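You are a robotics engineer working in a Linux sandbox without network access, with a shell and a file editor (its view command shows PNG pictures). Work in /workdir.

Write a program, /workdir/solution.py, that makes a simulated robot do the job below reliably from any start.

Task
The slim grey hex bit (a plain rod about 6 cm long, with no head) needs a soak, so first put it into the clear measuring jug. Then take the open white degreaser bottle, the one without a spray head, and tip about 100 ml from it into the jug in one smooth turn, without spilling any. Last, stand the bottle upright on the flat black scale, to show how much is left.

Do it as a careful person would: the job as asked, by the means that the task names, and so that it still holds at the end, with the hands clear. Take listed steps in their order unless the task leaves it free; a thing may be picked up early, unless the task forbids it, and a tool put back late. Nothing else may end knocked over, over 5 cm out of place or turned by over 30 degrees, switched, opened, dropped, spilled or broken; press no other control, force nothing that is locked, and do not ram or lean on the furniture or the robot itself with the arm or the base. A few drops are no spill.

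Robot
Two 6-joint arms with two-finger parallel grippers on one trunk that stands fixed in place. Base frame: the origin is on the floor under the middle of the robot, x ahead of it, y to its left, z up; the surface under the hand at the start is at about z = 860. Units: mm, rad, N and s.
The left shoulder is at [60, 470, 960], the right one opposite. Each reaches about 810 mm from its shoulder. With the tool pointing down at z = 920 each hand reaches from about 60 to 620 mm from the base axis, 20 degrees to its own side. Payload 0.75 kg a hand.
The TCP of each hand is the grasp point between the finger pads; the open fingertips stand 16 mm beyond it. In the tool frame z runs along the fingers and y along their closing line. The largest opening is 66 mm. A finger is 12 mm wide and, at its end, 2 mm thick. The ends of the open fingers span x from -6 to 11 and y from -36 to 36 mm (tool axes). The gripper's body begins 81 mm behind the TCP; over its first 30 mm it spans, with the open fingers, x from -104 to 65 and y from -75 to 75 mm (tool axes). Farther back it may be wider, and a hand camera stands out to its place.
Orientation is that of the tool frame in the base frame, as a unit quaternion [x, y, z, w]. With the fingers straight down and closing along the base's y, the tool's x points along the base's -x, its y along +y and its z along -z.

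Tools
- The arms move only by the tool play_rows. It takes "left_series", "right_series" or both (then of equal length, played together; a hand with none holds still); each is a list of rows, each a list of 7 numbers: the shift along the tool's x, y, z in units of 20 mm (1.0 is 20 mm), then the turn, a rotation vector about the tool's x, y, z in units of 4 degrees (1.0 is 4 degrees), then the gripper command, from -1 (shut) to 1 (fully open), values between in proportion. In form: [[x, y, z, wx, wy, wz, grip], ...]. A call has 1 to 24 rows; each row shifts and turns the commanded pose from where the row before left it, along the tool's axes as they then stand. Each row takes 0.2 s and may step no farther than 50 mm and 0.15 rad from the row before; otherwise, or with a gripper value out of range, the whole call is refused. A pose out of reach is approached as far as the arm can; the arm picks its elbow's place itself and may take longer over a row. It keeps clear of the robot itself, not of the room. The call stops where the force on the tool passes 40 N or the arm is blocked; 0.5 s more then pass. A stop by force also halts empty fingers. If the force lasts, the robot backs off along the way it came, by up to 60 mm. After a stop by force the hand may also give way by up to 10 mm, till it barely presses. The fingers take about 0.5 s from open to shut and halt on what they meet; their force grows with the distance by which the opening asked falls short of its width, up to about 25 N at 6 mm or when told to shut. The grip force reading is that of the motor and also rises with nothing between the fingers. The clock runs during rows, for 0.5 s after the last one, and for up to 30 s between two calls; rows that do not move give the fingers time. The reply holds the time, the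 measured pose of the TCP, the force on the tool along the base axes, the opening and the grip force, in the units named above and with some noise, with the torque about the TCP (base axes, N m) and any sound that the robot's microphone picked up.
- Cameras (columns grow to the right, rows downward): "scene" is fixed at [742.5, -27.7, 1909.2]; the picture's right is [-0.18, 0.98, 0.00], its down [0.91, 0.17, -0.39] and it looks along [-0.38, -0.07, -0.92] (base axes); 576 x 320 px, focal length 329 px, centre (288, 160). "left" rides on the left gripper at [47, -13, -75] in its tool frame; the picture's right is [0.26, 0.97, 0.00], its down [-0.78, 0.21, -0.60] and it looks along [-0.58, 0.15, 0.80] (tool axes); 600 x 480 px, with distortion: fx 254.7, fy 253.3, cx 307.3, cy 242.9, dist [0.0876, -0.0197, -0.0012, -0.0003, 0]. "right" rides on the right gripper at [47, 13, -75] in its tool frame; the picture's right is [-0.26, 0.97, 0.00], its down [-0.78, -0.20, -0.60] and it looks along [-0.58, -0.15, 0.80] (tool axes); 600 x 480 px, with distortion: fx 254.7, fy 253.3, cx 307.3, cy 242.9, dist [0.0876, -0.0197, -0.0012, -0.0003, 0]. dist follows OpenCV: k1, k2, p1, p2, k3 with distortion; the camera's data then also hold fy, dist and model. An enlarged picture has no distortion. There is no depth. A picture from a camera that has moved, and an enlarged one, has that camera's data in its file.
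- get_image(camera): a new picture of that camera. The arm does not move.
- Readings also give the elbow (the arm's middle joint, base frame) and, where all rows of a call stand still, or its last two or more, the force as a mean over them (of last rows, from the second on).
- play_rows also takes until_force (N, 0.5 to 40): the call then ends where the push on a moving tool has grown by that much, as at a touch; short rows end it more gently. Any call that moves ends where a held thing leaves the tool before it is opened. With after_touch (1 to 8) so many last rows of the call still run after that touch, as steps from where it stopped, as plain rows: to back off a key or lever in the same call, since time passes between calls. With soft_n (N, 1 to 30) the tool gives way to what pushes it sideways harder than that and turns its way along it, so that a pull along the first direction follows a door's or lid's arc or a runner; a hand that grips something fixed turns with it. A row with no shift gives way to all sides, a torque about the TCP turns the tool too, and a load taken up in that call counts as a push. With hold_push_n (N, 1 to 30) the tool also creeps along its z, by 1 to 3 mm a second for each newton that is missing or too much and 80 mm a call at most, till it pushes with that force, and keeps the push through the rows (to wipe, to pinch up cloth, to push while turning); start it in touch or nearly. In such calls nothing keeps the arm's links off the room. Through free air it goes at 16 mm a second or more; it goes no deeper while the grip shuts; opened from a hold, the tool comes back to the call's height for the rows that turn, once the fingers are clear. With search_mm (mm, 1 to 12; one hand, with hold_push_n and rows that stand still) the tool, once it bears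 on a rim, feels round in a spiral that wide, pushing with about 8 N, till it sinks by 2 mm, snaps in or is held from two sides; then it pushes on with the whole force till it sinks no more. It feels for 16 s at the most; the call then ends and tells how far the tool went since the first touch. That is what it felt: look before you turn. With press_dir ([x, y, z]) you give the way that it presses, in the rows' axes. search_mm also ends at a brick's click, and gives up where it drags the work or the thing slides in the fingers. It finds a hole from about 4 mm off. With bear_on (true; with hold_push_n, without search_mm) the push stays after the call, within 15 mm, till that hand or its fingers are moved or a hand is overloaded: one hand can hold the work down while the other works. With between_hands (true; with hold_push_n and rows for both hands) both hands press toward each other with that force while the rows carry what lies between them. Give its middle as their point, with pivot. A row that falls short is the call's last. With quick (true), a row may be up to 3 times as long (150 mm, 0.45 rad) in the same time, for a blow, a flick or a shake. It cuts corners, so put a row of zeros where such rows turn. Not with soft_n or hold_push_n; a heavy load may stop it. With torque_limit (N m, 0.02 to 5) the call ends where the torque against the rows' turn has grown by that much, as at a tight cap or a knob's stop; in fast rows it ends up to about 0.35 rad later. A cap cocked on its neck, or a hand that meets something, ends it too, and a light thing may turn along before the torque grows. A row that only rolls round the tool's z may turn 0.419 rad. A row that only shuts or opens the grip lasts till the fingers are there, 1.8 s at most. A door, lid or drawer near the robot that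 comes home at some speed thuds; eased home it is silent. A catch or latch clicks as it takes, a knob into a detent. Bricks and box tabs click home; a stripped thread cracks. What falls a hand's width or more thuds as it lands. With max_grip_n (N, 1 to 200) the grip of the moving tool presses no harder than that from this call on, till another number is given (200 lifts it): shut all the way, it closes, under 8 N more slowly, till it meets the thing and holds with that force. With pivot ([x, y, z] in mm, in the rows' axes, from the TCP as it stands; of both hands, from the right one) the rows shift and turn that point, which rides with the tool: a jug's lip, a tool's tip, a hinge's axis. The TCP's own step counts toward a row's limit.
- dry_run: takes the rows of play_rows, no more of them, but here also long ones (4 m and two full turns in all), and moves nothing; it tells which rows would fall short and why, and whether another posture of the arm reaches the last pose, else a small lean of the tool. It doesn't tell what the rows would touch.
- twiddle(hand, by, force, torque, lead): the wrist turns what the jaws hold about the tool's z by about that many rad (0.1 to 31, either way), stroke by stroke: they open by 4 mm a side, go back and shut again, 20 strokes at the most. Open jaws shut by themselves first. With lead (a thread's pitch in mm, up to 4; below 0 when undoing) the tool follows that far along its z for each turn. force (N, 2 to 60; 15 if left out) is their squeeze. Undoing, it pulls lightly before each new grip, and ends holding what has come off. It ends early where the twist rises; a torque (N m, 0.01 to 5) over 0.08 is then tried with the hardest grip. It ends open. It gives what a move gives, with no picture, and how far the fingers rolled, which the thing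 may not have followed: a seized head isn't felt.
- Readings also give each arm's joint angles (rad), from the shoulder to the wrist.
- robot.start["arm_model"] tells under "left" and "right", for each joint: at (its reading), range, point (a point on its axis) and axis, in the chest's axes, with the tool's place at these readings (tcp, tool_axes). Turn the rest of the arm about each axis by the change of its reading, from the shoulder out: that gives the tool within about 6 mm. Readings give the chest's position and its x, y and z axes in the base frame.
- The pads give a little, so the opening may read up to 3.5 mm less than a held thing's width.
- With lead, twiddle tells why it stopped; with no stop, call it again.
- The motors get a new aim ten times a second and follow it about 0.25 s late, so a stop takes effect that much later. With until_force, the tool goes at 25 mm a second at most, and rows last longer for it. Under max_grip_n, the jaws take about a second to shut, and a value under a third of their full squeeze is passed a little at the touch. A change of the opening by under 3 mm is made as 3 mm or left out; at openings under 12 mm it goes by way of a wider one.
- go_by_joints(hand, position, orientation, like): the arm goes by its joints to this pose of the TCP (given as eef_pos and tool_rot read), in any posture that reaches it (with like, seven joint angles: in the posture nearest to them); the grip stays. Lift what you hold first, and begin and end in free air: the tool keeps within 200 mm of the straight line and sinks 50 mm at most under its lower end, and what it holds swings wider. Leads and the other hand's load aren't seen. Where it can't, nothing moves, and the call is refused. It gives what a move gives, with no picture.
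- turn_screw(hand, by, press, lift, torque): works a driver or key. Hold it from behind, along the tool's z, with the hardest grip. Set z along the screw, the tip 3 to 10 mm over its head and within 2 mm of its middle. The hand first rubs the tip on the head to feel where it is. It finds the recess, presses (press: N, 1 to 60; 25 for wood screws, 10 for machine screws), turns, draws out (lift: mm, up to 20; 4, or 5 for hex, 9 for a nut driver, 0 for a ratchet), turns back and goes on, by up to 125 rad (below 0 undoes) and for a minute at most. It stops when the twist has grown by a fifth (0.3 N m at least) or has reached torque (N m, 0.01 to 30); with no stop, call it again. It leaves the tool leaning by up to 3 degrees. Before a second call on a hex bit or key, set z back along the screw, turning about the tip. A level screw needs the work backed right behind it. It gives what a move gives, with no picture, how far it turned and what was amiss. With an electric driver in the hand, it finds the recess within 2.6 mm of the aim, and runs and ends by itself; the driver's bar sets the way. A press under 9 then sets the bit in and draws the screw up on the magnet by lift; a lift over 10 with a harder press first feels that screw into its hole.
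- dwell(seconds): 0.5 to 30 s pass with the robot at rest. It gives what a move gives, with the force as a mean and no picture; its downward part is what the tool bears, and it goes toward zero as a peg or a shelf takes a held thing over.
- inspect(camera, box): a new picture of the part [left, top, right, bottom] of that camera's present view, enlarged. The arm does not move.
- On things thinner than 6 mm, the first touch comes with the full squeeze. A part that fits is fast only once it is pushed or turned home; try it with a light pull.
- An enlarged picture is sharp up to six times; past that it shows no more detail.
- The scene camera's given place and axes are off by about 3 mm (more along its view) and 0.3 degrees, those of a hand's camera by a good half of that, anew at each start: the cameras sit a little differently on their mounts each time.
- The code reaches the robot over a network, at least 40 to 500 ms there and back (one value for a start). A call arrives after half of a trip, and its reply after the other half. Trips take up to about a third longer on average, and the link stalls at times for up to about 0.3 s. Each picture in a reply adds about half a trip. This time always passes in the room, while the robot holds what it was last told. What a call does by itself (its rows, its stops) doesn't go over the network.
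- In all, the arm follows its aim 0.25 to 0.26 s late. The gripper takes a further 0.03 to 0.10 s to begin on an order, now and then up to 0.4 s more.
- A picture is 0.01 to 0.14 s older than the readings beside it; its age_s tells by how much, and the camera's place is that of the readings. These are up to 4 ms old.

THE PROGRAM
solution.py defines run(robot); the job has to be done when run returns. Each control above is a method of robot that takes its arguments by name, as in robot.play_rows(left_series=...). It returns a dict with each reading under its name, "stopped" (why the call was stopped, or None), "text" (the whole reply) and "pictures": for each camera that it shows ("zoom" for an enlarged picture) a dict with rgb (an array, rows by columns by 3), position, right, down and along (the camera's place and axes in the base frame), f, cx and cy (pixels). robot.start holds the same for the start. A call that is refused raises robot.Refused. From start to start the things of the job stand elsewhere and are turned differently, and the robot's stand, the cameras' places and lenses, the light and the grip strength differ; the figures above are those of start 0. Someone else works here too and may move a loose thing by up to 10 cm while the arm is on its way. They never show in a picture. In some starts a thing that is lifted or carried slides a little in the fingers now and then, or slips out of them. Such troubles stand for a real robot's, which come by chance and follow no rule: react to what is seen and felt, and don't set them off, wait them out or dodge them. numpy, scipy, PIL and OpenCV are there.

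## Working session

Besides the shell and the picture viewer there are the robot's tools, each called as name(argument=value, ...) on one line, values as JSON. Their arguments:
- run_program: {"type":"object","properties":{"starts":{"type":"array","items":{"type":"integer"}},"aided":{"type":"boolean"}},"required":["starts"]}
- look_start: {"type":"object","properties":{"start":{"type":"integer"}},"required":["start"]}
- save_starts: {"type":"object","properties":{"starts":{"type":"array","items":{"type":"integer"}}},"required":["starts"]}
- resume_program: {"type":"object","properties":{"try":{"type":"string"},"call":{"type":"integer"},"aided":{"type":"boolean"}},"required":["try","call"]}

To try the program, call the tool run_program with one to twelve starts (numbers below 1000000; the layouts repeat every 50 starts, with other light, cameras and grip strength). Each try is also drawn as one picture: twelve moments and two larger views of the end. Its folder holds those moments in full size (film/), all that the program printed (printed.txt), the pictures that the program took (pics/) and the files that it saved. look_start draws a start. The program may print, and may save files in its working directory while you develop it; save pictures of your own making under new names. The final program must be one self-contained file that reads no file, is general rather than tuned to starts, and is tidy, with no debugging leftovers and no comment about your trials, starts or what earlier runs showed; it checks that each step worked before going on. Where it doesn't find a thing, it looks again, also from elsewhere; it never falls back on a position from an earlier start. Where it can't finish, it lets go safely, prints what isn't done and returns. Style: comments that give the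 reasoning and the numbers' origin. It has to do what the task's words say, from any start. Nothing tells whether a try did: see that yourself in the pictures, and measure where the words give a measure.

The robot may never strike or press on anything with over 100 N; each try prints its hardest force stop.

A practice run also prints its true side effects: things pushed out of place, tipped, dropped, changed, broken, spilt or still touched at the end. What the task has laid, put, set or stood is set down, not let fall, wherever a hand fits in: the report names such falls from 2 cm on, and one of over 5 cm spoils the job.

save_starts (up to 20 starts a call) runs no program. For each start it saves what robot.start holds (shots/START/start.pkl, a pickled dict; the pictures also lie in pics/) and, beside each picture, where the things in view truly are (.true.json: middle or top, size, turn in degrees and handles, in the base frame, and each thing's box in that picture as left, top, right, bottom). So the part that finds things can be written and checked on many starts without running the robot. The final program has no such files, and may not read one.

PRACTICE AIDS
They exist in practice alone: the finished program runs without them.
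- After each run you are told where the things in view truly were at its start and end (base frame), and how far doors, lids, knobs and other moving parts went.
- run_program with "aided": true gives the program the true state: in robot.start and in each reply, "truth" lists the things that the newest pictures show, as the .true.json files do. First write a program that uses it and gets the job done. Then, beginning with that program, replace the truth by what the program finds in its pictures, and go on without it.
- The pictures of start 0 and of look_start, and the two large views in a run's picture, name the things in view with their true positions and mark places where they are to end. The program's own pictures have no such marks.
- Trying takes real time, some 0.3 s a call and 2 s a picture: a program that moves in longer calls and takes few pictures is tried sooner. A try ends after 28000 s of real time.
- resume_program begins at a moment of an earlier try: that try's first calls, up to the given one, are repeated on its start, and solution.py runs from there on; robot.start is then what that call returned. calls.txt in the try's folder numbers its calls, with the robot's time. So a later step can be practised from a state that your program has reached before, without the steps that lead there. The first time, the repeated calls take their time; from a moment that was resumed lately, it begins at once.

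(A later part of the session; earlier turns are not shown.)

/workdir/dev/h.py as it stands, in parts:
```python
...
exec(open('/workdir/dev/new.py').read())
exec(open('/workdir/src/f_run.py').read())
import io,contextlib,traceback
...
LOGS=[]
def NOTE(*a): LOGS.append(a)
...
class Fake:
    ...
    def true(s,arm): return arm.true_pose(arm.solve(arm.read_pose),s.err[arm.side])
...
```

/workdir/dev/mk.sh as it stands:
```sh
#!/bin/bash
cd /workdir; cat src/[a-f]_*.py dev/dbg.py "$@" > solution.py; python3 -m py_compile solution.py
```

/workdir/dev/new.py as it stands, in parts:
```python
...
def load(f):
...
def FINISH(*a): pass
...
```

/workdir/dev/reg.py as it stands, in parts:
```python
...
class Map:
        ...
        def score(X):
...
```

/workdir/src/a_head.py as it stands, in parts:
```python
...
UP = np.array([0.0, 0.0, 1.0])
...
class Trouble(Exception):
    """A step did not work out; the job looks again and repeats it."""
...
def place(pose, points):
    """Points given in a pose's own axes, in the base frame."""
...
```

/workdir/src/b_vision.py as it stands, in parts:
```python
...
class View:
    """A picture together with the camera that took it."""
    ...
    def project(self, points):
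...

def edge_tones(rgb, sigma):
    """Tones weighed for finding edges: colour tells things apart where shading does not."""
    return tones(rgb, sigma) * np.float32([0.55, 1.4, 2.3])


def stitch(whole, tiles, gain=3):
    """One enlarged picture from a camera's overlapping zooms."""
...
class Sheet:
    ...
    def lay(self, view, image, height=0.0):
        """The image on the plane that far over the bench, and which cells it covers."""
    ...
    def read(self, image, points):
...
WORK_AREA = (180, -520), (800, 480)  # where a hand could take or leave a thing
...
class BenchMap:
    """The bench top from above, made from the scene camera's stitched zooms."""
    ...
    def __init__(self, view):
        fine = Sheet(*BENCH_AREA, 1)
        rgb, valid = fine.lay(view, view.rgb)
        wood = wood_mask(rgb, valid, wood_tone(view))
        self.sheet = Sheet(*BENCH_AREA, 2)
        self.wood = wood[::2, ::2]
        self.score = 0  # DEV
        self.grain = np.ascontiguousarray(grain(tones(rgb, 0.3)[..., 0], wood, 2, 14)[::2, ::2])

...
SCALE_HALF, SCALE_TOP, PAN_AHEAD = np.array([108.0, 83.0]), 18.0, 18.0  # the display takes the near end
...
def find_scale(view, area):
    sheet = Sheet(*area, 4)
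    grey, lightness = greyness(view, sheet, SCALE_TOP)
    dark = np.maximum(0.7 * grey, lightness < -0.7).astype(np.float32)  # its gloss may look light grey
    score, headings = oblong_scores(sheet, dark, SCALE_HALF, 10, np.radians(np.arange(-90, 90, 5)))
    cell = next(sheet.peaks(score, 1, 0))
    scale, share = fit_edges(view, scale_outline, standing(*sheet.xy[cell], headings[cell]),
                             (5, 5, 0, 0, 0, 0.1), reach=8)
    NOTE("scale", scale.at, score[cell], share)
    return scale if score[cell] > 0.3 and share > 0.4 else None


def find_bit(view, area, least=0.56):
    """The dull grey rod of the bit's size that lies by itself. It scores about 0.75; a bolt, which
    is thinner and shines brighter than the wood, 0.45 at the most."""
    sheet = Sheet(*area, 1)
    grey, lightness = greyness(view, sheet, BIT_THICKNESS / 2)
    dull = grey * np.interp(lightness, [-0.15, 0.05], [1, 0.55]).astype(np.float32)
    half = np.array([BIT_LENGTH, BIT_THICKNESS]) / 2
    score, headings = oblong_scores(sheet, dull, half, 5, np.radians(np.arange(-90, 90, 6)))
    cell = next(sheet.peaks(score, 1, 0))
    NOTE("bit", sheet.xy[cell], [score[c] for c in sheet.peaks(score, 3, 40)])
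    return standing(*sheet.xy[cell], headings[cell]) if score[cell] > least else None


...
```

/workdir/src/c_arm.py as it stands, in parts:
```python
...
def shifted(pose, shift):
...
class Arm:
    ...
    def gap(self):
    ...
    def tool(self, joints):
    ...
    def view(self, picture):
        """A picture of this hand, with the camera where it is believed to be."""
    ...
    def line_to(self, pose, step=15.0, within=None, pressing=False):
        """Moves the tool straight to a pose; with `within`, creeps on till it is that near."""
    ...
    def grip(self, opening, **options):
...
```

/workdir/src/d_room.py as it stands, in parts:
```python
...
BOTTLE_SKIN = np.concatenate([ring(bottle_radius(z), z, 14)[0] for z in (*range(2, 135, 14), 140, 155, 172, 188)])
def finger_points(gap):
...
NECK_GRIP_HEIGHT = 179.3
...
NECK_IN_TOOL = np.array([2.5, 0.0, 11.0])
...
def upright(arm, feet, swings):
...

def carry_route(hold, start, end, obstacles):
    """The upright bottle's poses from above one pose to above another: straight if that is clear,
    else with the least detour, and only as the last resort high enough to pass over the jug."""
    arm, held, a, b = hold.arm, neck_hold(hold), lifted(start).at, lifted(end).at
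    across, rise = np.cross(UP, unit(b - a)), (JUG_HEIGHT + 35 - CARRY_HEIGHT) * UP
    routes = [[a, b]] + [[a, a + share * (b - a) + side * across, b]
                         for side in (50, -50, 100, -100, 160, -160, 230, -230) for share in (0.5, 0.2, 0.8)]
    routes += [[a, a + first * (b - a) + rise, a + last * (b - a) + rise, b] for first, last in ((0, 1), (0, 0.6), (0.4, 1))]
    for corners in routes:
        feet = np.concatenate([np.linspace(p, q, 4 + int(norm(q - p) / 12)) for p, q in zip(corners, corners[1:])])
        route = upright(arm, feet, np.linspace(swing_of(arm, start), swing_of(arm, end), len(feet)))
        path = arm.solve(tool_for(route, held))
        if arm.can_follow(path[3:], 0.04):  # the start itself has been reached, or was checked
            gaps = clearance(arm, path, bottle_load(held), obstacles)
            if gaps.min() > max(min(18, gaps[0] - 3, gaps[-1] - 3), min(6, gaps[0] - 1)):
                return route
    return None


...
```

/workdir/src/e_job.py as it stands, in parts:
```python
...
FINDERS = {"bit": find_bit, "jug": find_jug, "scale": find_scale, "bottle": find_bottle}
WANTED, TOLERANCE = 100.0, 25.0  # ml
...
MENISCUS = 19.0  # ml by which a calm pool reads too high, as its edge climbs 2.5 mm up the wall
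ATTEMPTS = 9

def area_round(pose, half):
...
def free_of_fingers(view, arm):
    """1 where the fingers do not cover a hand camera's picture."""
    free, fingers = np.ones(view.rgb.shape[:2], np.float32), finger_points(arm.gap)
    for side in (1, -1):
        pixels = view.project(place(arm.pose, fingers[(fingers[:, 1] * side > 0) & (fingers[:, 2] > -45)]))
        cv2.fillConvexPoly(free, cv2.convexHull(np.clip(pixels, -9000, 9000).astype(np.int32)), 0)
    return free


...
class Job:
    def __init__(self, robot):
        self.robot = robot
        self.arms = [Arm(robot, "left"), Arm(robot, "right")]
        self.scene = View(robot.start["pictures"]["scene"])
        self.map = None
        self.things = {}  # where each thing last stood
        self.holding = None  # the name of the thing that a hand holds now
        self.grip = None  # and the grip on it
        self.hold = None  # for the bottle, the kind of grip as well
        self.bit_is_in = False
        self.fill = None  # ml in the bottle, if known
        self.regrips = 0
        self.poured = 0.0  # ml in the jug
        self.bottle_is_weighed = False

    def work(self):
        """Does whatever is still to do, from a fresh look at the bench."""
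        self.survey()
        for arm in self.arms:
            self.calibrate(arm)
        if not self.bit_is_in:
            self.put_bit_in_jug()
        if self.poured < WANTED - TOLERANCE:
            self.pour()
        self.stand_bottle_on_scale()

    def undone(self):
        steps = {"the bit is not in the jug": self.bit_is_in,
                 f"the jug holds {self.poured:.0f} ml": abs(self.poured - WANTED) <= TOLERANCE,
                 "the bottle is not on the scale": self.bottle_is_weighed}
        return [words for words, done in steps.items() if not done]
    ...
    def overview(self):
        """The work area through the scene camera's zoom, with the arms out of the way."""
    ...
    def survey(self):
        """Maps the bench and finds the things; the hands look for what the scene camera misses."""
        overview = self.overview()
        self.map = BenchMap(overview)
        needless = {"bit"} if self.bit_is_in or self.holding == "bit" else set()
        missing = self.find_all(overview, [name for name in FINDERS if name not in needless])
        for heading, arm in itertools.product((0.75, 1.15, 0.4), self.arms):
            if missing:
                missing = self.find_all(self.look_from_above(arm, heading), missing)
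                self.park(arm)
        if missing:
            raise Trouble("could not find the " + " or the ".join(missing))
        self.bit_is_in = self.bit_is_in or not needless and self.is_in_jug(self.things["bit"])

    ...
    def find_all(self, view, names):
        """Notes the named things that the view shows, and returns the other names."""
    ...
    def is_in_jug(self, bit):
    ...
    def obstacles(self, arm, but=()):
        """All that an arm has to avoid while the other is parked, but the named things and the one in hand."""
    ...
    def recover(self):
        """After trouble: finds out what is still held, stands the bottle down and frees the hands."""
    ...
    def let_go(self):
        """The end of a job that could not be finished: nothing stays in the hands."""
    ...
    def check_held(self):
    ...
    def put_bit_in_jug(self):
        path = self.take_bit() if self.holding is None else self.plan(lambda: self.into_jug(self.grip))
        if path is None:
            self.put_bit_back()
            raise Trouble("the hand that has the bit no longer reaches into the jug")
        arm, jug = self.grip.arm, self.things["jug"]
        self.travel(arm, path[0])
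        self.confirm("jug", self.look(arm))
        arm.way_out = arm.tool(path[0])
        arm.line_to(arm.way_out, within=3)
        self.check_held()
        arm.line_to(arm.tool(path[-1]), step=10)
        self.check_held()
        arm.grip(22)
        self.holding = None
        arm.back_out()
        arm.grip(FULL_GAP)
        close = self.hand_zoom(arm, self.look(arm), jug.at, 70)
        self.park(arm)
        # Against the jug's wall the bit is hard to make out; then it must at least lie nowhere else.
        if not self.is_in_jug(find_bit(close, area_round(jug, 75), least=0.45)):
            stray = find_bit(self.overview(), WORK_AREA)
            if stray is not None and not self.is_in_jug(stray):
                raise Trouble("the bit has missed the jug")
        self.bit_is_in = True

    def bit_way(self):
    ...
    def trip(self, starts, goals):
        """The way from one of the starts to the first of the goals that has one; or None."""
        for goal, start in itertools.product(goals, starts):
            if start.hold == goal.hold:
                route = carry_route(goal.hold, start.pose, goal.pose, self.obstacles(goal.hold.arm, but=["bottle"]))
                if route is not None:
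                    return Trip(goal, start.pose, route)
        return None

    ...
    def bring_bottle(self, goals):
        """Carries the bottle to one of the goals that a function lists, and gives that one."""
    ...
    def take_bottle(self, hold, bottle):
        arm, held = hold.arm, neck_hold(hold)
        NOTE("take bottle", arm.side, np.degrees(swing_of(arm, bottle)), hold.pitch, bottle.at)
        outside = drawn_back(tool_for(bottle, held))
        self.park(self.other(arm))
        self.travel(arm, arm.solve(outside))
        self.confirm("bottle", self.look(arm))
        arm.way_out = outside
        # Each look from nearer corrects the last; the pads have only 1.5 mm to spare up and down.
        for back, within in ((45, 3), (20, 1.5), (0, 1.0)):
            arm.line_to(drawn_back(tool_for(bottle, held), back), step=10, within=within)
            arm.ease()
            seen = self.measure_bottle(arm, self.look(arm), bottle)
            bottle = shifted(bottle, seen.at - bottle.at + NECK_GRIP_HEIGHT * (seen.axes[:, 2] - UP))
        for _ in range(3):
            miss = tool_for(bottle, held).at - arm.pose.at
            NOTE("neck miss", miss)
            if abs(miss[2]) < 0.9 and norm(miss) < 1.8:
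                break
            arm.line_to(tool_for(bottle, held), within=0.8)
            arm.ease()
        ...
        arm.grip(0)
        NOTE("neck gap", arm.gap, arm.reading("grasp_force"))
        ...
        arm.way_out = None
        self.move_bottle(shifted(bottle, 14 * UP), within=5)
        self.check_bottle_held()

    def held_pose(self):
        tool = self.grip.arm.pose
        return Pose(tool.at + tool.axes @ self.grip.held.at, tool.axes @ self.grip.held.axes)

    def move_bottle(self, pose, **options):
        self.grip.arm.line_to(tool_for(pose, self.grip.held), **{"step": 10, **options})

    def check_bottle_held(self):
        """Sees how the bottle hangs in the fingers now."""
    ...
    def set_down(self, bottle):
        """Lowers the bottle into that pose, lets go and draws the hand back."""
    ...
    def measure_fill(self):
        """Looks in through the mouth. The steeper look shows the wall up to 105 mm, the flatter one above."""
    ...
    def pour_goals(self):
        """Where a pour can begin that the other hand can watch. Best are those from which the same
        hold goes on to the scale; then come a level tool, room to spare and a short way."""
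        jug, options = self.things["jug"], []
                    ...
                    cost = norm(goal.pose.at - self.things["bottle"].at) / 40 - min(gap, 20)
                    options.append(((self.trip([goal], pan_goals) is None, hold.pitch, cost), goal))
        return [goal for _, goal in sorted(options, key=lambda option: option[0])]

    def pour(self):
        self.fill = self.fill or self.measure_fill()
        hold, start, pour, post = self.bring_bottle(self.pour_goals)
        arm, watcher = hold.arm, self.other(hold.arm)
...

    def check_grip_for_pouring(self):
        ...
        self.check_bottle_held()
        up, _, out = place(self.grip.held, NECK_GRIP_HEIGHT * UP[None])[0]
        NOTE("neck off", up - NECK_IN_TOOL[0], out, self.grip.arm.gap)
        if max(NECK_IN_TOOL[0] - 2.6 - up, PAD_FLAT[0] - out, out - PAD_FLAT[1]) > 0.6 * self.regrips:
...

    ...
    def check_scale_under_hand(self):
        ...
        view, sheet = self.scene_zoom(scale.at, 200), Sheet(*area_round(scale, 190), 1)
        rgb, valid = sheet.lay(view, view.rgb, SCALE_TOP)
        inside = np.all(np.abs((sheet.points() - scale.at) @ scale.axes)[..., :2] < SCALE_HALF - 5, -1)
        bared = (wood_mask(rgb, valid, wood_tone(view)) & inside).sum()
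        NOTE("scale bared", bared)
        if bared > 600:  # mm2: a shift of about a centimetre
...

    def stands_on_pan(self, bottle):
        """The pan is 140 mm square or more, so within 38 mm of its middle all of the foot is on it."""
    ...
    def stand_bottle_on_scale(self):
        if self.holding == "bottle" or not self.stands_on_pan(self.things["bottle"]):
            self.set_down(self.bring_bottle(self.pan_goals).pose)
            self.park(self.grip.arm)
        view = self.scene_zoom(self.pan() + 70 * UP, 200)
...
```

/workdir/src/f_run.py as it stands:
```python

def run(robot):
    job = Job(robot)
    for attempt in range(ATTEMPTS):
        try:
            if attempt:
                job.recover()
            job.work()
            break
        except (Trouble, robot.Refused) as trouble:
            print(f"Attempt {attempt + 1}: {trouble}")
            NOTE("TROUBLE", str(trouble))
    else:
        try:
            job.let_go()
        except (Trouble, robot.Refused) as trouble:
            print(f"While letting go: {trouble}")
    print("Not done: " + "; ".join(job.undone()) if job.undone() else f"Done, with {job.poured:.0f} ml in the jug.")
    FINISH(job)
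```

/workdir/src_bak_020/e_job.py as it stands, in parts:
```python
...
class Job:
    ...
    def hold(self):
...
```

```bash
cd /workdir && python3 - <<'EOF'
def sub(p,*pairs):
    s=open(p).read()
    for a,b in pairs:
        assert s.count(a)==1,(p,a,s.count(a)); s=s.replace(a,b)
    open(p,'w').write(s)
sub('src/b_vision.py',
('def find_bit(view, area, least=0.56):','def find_bit(view, area, least=0.58):'),
('''It scores about 0.75; a bolt, which
    is thinner and shines brighter than the wood, 0.45 at the most."""''','''It scores about 0.8; a bolt, which
    is thinner and shines brighter than the wood, about 0.4."""'''),
('''        self.score = 0  # DEV
''','''        self.near_edge = self.sheet.xy[np.argmax(self.wood.mean(1) > 0.15), 0, 0]  # its x
        self.score = 0  # DEV
'''),
('''    return scale if score[cell] > 0.3 and share > 0.4 else None''','''    return scale if score[cell] > 0.55 or score[cell] > 0.3 and share > 0.4 else None  # it may be partly hidden'''),
('''def edge_tones(rgb, sigma):''','''def uncovered(view, *bodies):
    """1 where none of the bodies, each given by points on it, covers the picture."""
    free = np.ones(view.rgb.shape[:2], np.float32)
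    for points in bodies:
        cv2.fillConvexPoly(free, cv2.convexHull(np.clip(view.project(points), -9000, 9000).astype(np.int32)), 0)
    return free


def edge_tones(rgb, sigma):'''))
sub('src/d_room.py',
('''def carry_route(hold, start, end, obstacles):
    """The upright bottle's poses from above one pose to above another: straight if that is clear,
    else with the least detour, and only as the last resort high enough to pass over the jug."""
''','''def carry_route(hold, start, end, obstacles, edge):
    """The upright bottle's poses from above one pose to above another: straight if that is clear,
    else with the least detour, and only as the last resort high enough to pass over the jug.
    With full caution its foot stays over the bench, whose near edge is at that x."""
'''),
('''        route = upright(arm, feet, np.linspace(swing_of''','''        if arm.caution == 1 and feet[:, 0].min() < min(edge + 20, a[0] - 1):
            continue
        route = upright(arm, feet, np.linspace(swing_of'''))
sub('src/e_job.py',
('ATTEMPTS = 9','ATTEMPTS = 15'),
('''    """1 where the fingers do not cover a hand camera's picture."""
    free, fingers = np.ones(view.rgb.shape[:2], np.float32), finger_points(arm.gap)
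    for side in (1, -1):
        pixels = view.project(place(arm.pose, fingers[(fingers[:, 1] * side > 0) & (fingers[:, 2] > -45)]))
        cv2.fillConvexPoly(free, cv2.convexHull(np.clip(pixels, -9000, 9000).astype(np.int32)), 0)
    return free
''','''    points = finger_points(arm.gap)
    points = points[points[:, 2] > -45]  # the part in front of the hand's camera
    return uncovered(view, *(place(arm.pose, points[points[:, 1] * side > 0]) for side in (1, -1)))
'''),
('''        self.bit_is_in = False
        self.fill = None  # ml in the bottle, if known
        self.regrips = 0
        self.poured = 0.0  # ml in the jug
        self.bottle_is_weighed = False
''','''        self.bit_was_over_jug = self.bit_is_in = False
        self.first_fill = self.fill = None  # ml in the bottle at the outset and now, if known
        self.regrips = 0
        self.poured = 0.0  # ml in the jug
        self.bottle_was_set_on_pan = self.bottle_is_weighed = False
'''),
('''        if not self.bit_is_in:
            self.put_bit_in_jug()
        if self.poured < WANTED - TOLERANCE:
            self.pour()
''','''        if not self.bit_is_in:
            self.put_bit_in_jug()
        if self.poured < WANTED - TOLERANCE and self.fill is None:
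            # After a pour that seemed short, the bottle's own level decides whether to add more.
            self.fill = self.measure_fill()
            self.first_fill = self.first_fill or self.fill
            self.poured = max(self.first_fill - self.fill, 0)
        if self.poured < WANTED - TOLERANCE:
            self.pour()
'''),
('''        self.fill = self.fill or self.measure_fill()
''',''),
('''        needless = {"bit"} if self.bit_is_in or self.holding == "bit" else set()
        missing = self.find_all(overview, [name for name in FINDERS if name not in needless])
''','''        seek_bit = not self.bit_is_in and self.holding != "bit"
        missing = self.find_all(overview, [name for name in FINDERS if name != "bit" or seek_bit])
'''),
('''        if missing:
            raise Trouble("could not find the " + " or the ".join(missing))
        self.bit_is_in = self.bit_is_in or not needless and self.is_in_jug(self.things["bit"])
''','''        if missing == ["bit"] and self.bit_was_over_jug:
            self.bit_is_in = True  # against the jug's wall it is hard to make out, and it lies nowhere else
        elif missing:
            raise Trouble("could not find the " + " or the ".join(missing))
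        elif seek_bit:
            self.bit_is_in = self.is_in_jug(self.things["bit"])
'''),
('''        self.check_held()
        arm.line_to(arm.tool(path[-1]), step=10)
''','''        self.check_held()
        self.bit_was_over_jug = True
        arm.line_to(arm.tool(path[-1]), step=10)
'''),
('''        # Against the jug's wall the bit is hard to make out; then it must at least lie nowhere else.
        if not self.is_in_jug(find_bit(close, area_round(jug, 75), least=0.45)):
            stray = find_bit(self.overview(), WORK_AREA)
            if stray is not None and not self.is_in_jug(stray):
                raise Trouble("the bit has missed the jug")
        self.bit_is_in = True
''','''        self.bit_is_in = self.is_in_jug(find_bit(close, area_round(jug, 75), least=0.4))
        if not self.bit_is_in:
            raise Trouble("the bit is not to be seen in the jug")
'''),
('''                route = carry_route(goal.hold, start.pose, goal.pose, self.obstacles(goal.hold.arm, but=["bottle"]))
''','''                obstacles = self.obstacles(goal.hold.arm, but=["bottle"])
                route = carry_route(goal.hold, start.pose, goal.pose, obstacles, self.map.near_edge)
'''),
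('''        self.move_bottle(shifted(bottle, 14 * UP), within=5)
        self.check_bottle_held()
''','''        self.move_bottle(shifted(bottle, 14 * UP), within=5)
        self.check_bottle_held()
        if self.neck_in_tool()[0] < NECK_IN_TOOL[0] - 6:  # less than 9 mm of the neck is left between the pads
            self.set_down(bottle)
            raise Trouble("the bottle has slid in the fingers")

    def neck_in_tool(self):
        return place(self.grip.held, NECK_GRIP_HEIGHT * UP[None])[0]
'''),
('''        up, _, out = place(self.grip.held, NECK_GRIP_HEIGHT * UP[None])[0]
''','''        up, _, out = self.neck_in_tool()
'''),
('''        """Where a pour can begin that the other hand can watch. Best are those from which the same
        hold goes on to the scale; then come a level tool, room to spare and a short way."""''',
'''        """Where a pour can begin that the other hand can watch. Best are those with a level tool; then
        those from which the same hold goes on to the scale, with room to spare and a short way."""'''),
('''(self.trip([goal], pan_goals) is None, hold.pitch, cost)''','''(hold.pitch, self.trip([goal], pan_goals) is None, cost)'''),
('''        rgb, valid = sheet.lay(view, view.rgb, SCALE_TOP)
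''','''        rgb, valid = sheet.lay(view, view.rgb, SCALE_TOP)
        bottle = place(self.held_pose(), BOTTLE_SKIN)  # its white flank takes on the wood's colour
        valid &= sheet.lay(view, uncovered(view, bottle), SCALE_TOP)[0] > 0.9
'''),
('''        if self.holding == "bottle" or not self.stands_on_pan(self.things["bottle"]):
            self.set_down(self.bring_bottle(self.pan_goals).pose)
''','''        if not (self.bottle_was_set_on_pan and self.stands_on_pan(self.things["bottle"])):
            self.set_down(self.bring_bottle(self.pan_goals).pose)
            self.bottle_was_set_on_pan = True
'''))
open('src/f_run.py','w').write('''

def run(robot):
    job = Job(robot)
    mishaps = Trouble, robot.Refused, ValueError, ArithmeticError, LookupError, cv2.error  # an odd picture can upset a fit
    for attempt in range(ATTEMPTS):
        try:
            if attempt:
                job.recover()
            job.work()
            break
        except mishaps as mishap:
            print(f"Attempt {attempt + 1}: {mishap}")
            NOTE("TROUBLE", repr(mishap))
    else:
        try:
            job.let_go()
        except mishaps as mishap:
            print(f"While letting go: {mishap}")
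    print("Not done: " + "; ".join(job.undone()) if job.undone() else f"Done, with {job.poured:.0f} ml in the jug.")
    FINISH(job)
''')
EOF
bash dev/mk.sh; grep -h "^bit \[" runs/022_*/log.txt | awk 'NR%3==0' | head -20 | cut -c1-70 | tr '\n' ';'; echo; cat dev/h.py
```

```text
bit [357.05 122.49] [0.83 0.14 0.09];bit [317.04 214.19] [0.81 0.19 0.03];bit [340.09 164.97] [0.53 0.2  0.07];bit [302.33 162.32] [0.72 0.25 0.07];bit [351.13 204.08] [0.83 0.07 0.07];bit [335.86 146.22] [0.82 0.16 0.05];bit [322.44 101.58] [0.85 0.14 0.07];bit [376.68 176.89] [0.82 0.14 0.07];
# offline kinematic harness: python3 dev/h.py first last [disturb]
exec(open('/workdir/dev/new.py').read())
exec(open('/workdir/src/f_run.py').read())
import io,contextlib,traceback
ROWS,CL=pickle.load(open('/workdir/dev/layouts.pkl','rb'))
LOGS=[]
def NOTE(*a): LOGS.append(a)
class Refused(Exception): pass
class Fake:
    Refused=Refused
    def __init__(s,seed):
        s.rng=r=np.random.default_rng(seed)
        if seed<20: bit,jug,yaw,bot=[np.array(v) for v in ROWS[seed]]
        else:
            bit=np.array([r.choice([306,356,406],p=[.4,.4,.2]),r.choice([-150,-100,-50,0,50],p=[.12,.08,.45,.2,.15])],float)
            while 1:
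                jug=bit+[r.uniform(-50,75),r.uniform(85,260)]; yaw=r.uniform(-180,180); bot=bit+[r.uniform(-10,140),r.uniform(-210,-48)]
                if DIST and r.random()<1:
                    d=r.uniform(40,100)*level(r.uniform(0,7))[:2]; k=r.integers(3)
                    if k==0: jug=jug+d
                    if k==1: bot=bot+d
                    s.db=d if k==2 else 0*d
                else: s.db=np.zeros(2)
                b=standing(*(bit+s.db)); P=place(b,box_points((-30,-5,0),(30,5,10)))
                J=jug_obstacle(standing(*jug,np.radians(yaw)))
                if J(P+[0,0,30]).min()>20 and bottle_obstacle(standing(*bot))(P).min()>12 and J(place(standing(*bot),BOTTLE_SKIN)).min()>10 and min(jug[0]-50,bot[0]-35,b.at[0]-30)>bit[0]-95 and bot[0]<bit[0]+150 and jug[0]<bit[0]+100: break
        s.base=bit
        s.T=dict(bit=standing(*(bit+getattr(s,'db',0))),jug=standing(*jug,np.radians(yaw)),bottle=standing(*bot),scale=standing(*(bit+[264,100])))
        s.start={'pictures':{'scene':None},'stopped':None,'t':0.}
        s.err={k:r.normal(size=9)*Arm.LIKELY_ERRORS*0.9 for k in('left','right')}
        s.gap={'left':66.,'right':66.}; s.held=None; s.cmd={}; s.rows=0; s.minc={}
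        for side,y in(('left',470),('right',-470)): s.put(side,arm_points(np.array([60,y,960.]),PARKED)[2])
        s.start=dict(s.start)
    def put(s,side,p):
        s.start=dict(s.start); s.start[side+'_eef_pos']=p.at; s.start[side+'_tool_rot']=Rotation.from_matrix(p.axes).as_quat(); s.start[side+'_finger_gap']=s.gap[side]
        s.start[side+'_force']=0; s.start[side+'_grasp_force']=0
    def true(s,arm): return arm.true_pose(arm.solve(arm.read_pose),s.err[arm.side])
    def play_rows(s,left_series=None,right_series=None,**o):
        side='left' if left_series else 'right'; arm=[a for a in s.job.arms if a.side==side][0]; other=s.job.other(arm)
        p=s.cmd.get(side) or arm.read_pose
        qs=[]
        for row in left_series or right_series:
            assert norm(np.array(row[:3]))<=2.5 and norm(np.radians(row[3:6]))*4<=.15
            p=Pose(p.at+p.axes@np.array(row[:3])*20,p.axes@turn(np.radians(row[3:6])*4)); s.rows+=1; qs.append(arm.solve(p))
        s.cmd[side]=p; qs=np.array(qs); tp=arm.true_pose(qs,s.err[side]); q=arm.solve(tp)
        if (qs[:,2]<0.55).any() or (qs<JOINT_RANGE[0]-.09).any() or (qs>JOINT_RANGE[1]+.03).any(): LOGS.append(('RANGE',side,qs.min(0),qs.max(0)))
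        load=s.job.load(arm)
        obs={'jug':jug_obstacle(s.T['jug'],hollow=True),'other':balls_obstacle(*arm_balls(other,other.joints,s.job.load(other)))}
        if not(s.held and s.held[0]=='bottle') and arm.way_out is None: obs['bottle']=bottle_obstacle(s.T['bottle'])
        if 'move_bottle' in (names:=[f.name for f in traceback.extract_stack()]) and 'set_down' in names or 'set_down' in names and 'back_out' not in names: obs={}
        for k,f in obs.items():
            c=clearance(arm,q,load,[f]).min(); s.minc[k]=min(s.minc.get(k,99),c)
            if c<8: LOGS.append(('CLOSE',k,int(c),[f.name for f in traceback.extract_stack() if f.name not in('play','play_rows','step_through','follow','run','work','<module>')][-3:]))
        g=(row[6]+1)*33; tp=Pose(tp.at[-1],tp.axes[-1])
        if s.held and s.held[1]==side:
            n,_,h=s.held; s.T[n]=Pose(tp.at+tp.axes@h.at,tp.axes@h.axes)
            if g>5:
                at=s.T[n].at.copy(); at[2]=BENCH+(SCALE_TOP if n=='bottle' and norm((at-s.T['scale'].at)[:2])<70 else 0); s.T[n]=Pose(at,np.eye(3)); s.held=None
        elif g<5:
            for n,z in(('bit',0),('bottle',179)):
                if norm(s.T[n].at+z*UP-tp.at)<40:
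                    T=s.T[n] if n=='bit' else Pose(s.T[n].at,about(2,heading_of(tp.axes[:,2]))); s.held=(n,side,relative(T,tp))
        if s.held and s.held[:2]==('bottle',side):
            fl=BENCH+(SCALE_TOP if norm((s.T['bottle'].at-s.T['scale'].at)[:2])<70 else 0)-2; d=fl-s.T['bottle'].at[2]
            if d>0: p=shifted(p,d*UP); s.T['bottle']=shifted(s.T['bottle'],d*UP)
        s.gap[side]={'bit':9.8,'bottle':27.5}[s.held[0]] if s.held and s.held[1]==side else g
        s.put(side,p); s.start['t']+=.2*len(qs)+.5
        return s.start
class FakeView:
    at=np.zeros(3)
    def box_round(s,*a): return None
class FakeMap:
    def __init__(m,R):
        m.sheet=Sheet(*BENCH_AREA,2); xy=m.sheet.xy-R.base; w=xy[...,0]>-97
        for k,v in CL.items():
            if k not in('long hex bit','degreaser bottle','measuring jug'):
                w&=~np.all(np.abs((xy-v[:2])@about(2,np.radians(v[6]))[:2,:2])<np.array(v[3:5])/2+4,-1)
        w&=~np.all(np.abs(xy-[264,100])<SCALE_HALF+4,-1); w&=xy[...,0]<300
        w&=norm(m.sheet.xy-R.T['jug'].at[:2])>75
        b=R.T['bottle'].at[:2]
        for t in np.linspace(0,.2,8): w&=norm(m.sheet.xy-(b+t*(b-[742,-28])))>40
        m.wood=w
View=lambda p:FakeView()
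def survey(s):
    for a in s.arms: s.park(a)
    s.map=FakeMap(s.robot)
    for k,v in s.robot.T.items():
        if k!=s.holding: s.things[k]=shifted(v,np.r_[s.robot.rng.normal(size=2)*.7,0])
def look(s,arm):
    arm.sightings.append(0); arm.errors=s.robot.err[arm.side]+s.robot.rng.normal(size=9)*Arm.LIKELY_ERRORS*.06; return FakeView()
def measure_bottle(s,arm,view,guess):
    r=relative(s.robot.T['bottle'],s.robot.true(arm)); p=arm.pose
    if s.holding: return Pose(p.at+p.axes@r.at+s.robot.rng.normal(size=3)*.4,turn(s.robot.rng.normal(size=3)*.005)@p.axes@r.axes)
    return Pose(p.at+p.axes@r.at+s.robot.rng.normal(size=3)*.4,guess.axes)
Job.survey=survey; Job.look=look; Job.measure_bottle=measure_bottle
for n in'check_tall_things confirm hand_zoom scene_zoom check_scale_under_hand zoom'.split(): setattr(Job,n,lambda s,*a,**k:None)
Job.seen_from_above=lambda s,n:True; Job.time_of=lambda s,g:.5
Arm.view=lambda s,p:None
def read_fill(*a): return 240
def read_jug(*a):
    R.vol+=8*(R.T['bottle'].axes[2,2]<.5); return R.vol
def find_bit(*a,**k): return R.T['bit']
def find_bottle(*a,**k): return R.T['bottle']
def fit_edges(v,o,p,*a,**k): return p,1.
def free_of_fingers(*a): pass
time.sleep=lambda t:None
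_init=Job.__init__
def init(s,robot):
    _init(s,robot); robot.job=s
    for a in s.arms: a.lead*=0
Job.__init__=init
DIST=len(sys.argv)>3 and sys.argv[3]=='d'
if __name__=='__main__':
  for seed in range(int(sys.argv[1]),int(sys.argv[2])):
    LOGS.clear(); R=Fake(seed); R.vol=0; T0=dict(R.T); t0=time.time(); out=io.StringIO()
    with contextlib.redirect_stdout(out):
        try: run(R)
        except Exception: print(traceback.format_exc())
    L=out.getvalue().strip().split('\n'); tr_=list(dict.fromkeys(l.split(': ',1)[1] if l.startswith('Attempt') else l for l in L[:-1]))
    print(seed,'OK ' if L[-1].startswith('Done') else 'FAIL',f"{time.time()-t0:.0f}s t{R.start['t']:.0f}",*[f"{k[:3]}{T0[k].at[:2].round().astype(int)}" for k in('bit','jug','bottle')],int(np.degrees(heading_of(T0['jug'].axes[:,0]))),
          ' '.join(f"{a[1][0]}{a[2]:.0f}{'p' if a[3] else ''}" if a[0]=='take bottle' else 'POUR' if a[0]=='pour' else f'c{a[1]}' for a in LOGS if a[0] in('take bottle','pour') or a[0]=='caution' and a[1]<1),min([a[1:] for a in LOGS if a[0]=='CLOSE'],key=lambda a:a[1],default={}),{a[0] for a in LOGS if a[0] in('RANGE',)} or '',len(L)-1 or '',tr_ or '',flush=True)
```

```bash
cd /workdir && grep -h "^fill" runs/022_*/log.txt | tr '\n' ';'; python3 - <<'EOF'
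p='dev/h.py'; s=open(p).read()
s=s.replace("        m.wood=w\n","        m.wood=w; m.near_edge=R.base[0]-99\n")
s=s.replace("    R.vol+=8*(R.T['bottle'].axes[2,2]<.5); return R.vol","    R.vol+=8*(R.T['bottle'].axes[2,2]<.5); return 50+R.vol if R.T['bottle'].axes[2,2]<.5 else 119*(R.vol>0)")
s=s.replace("    def true(s,arm)","    def dwell(s,seconds): return s.start\n    def true(s,arm)")
s=s.replace("        s.gap[side]={'bit'","        if s.held and s.held[0]=='bottle' and s.T['bottle'].axes[2,2]>.9 and s.T['bottle'].at[0]<s.base[0]-102+10: LOGS.append(('OFF',))\n        s.gap[side]={'bit'")
s=s.replace("if a[0] in('RANGE',)","if a[0] in('RANGE','OFF')")
open(p,'w').write(s)
EOF
cat dev/hh.sh; (timeout 560 python3 dev/h.py 0 60 > dev/hA.txt 2>&1 & timeout 560 python3 dev/h.py 200 260 d > dev/hB.txt 2>&1; wait); wc -l dev/hA.txt dev/hB.txt; head -20 dev/hA.txt | cut -c1-170; cat dev/hA.txt dev/hB.txt | grep -c " c0"; grep -h "FAIL\|OFF\|RANGE\|Trace" dev/hA.txt dev/hB.txt | cut -c1-220
```

```text
fill 65.0 0.06 [106.    5.5];fill 65.5 0.06 [114.   30.5];fill 65.0 0.06 [102.    5.5];fill 65.5 0.05 [112.5  20.5];fill 65.5 0.05 [112.   21.5];fill 65.5 0.04 [106.    5.5];fill 64.5 0.05 [103.    5.5];fill 65.0 0.05 [113.5  26. ];#!/bin/bash
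cd /workdir; export OMP_NUM_THREADS=1 OPENBLAS_NUM_THREADS=1; (timeout 570 python3 dev/h.py $1 $2 > /tmp/h0.txt 2>&1 &  timeout 570 python3 dev/h.py $3 $4 d > /tmp/h1.txt 2>&1; wait); for f in /tmp/h0.txt /tmp/h1.txt; do echo $f $(wc -l < $f) $(grep -c FAIL $f); grep -v "{}   $" $f | cut -c1-250; done
  60 dev/hA.txt
  60 dev/hB.txt
 120 total
0 OK  4s t178 bit[356 -50] jug[368 158] bot[ 476 -136] 102 r-25 POUR l-62p {}   
1 OK  7s t173 bit[356 -50] jug[352 129] bot[ 384 -130] -35 r25 POUR l-48p {}   
2 OK  4s t143 bit[306 -50] jug[362 194] bot[ 303 -129] -74 r-25 POUR {}   
3 OK  5s t145 bit[306  50] jug[297 216] bot[313 -65] -147 l-62 POUR {}   
4 OK  5s t181 bit[406  50] jug[408 165] bot[ 503 -156] 87 r-25 POUR l-48p {}   
5 OK  6s t161 bit[306 -50] jug[309 153] bot[ 332 -141] -39 l18 POUR {}   
6 OK  4s t194 bit[406   0] jug[465 245] bot[ 518 -160] 95 r25 l25 POUR {}   
7 OK  3s t135 bit[ 306 -150] jug[341  -9] bot[ 439 -327] 77 r-25 POUR {}   
8 OK  4s t140 bit[306 -50] jug[333  92] bot[ 311 -188] 157 r-25 POUR {}   
9 OK  5s t195 bit[356   0] jug[423 143] bot[ 390 -135] 95 r-25 POUR l-18p {}   
10 OK  6s t155 bit[306 -50] jug[323 206] bot[ 412 -109] -128 l25 POUR {}   
11 OK  4s t133 bit[306 -50] jug[337 133] bot[ 429 -238] 158 r-25 POUR {}   
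12 OK  4s t142 bit[356 -50] jug[336 168] bot[ 353 -175] 100 r-25 POUR {}   
13 OK  5s t154 bit[356  50] jug[368 183] bot[408 -93] -147 l25 POUR {}   
14 OK  5s t140 bit[ 306 -150] jug[310  45] bot[ 422 -200] -18 r-25 POUR {}   
15 OK  6s t141 bit[306 -50] jug[310 136] bot[ 378 -212] -35 r25 POUR {}   
16 OK  4s t181 bit[356 -50] jug[334 140] bot[ 372 -177] 71 r-25 POUR l-62p {}   
17 OK  5s t145 bit[356   0] jug[312 198] bot[446 -83] -53 l-35 POUR {}   
18 OK  6s t247 bit[356 -50] jug[424  88] bot[ 473 -148] -92 r-25 POUR r-25 POUR l-18p {}  1 ['the bottle has slid in the fingers']
19 OK  6s t195 bit[356 -50] jug[325  39] bot[ 482 -208] 6 r-25 POUR l18p {}   
16
```

```bash
cd /workdir && cat > dev/s7.py <<'EOF'
exec(open('/workdir/dev/new.py').read())
import os
def NOTE(*a): pass
R=[]
for s in sorted(os.listdir('shots'),key=int):
    st=pickle.load(open(f'shots/{s}/start.pkl','rb')); v=stitch(View(st['pictures']['scene']),[])
    T=json.load(open(f'shots/{s}/pics/000_scene.true.json')); T=T if isinstance(T,list) else T.get('things',T)
    t=[x for x in T if x['name']=='kitchen scale pan'][0]; m=BenchMap(v)
    R.append((int(s),m.near_edge-((t.get('top') or t['centre'])[0]-282)))
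R=np.array(R); print(np.percentile(R[:,1],[0,5,50,95,100]),R[np.abs(R[:,1]+97)>15])
EOF
python3 dev/s7.py; bash dev/mk.sh
```

```text
[-112. -110. -104.  -98.  -94.] []
```

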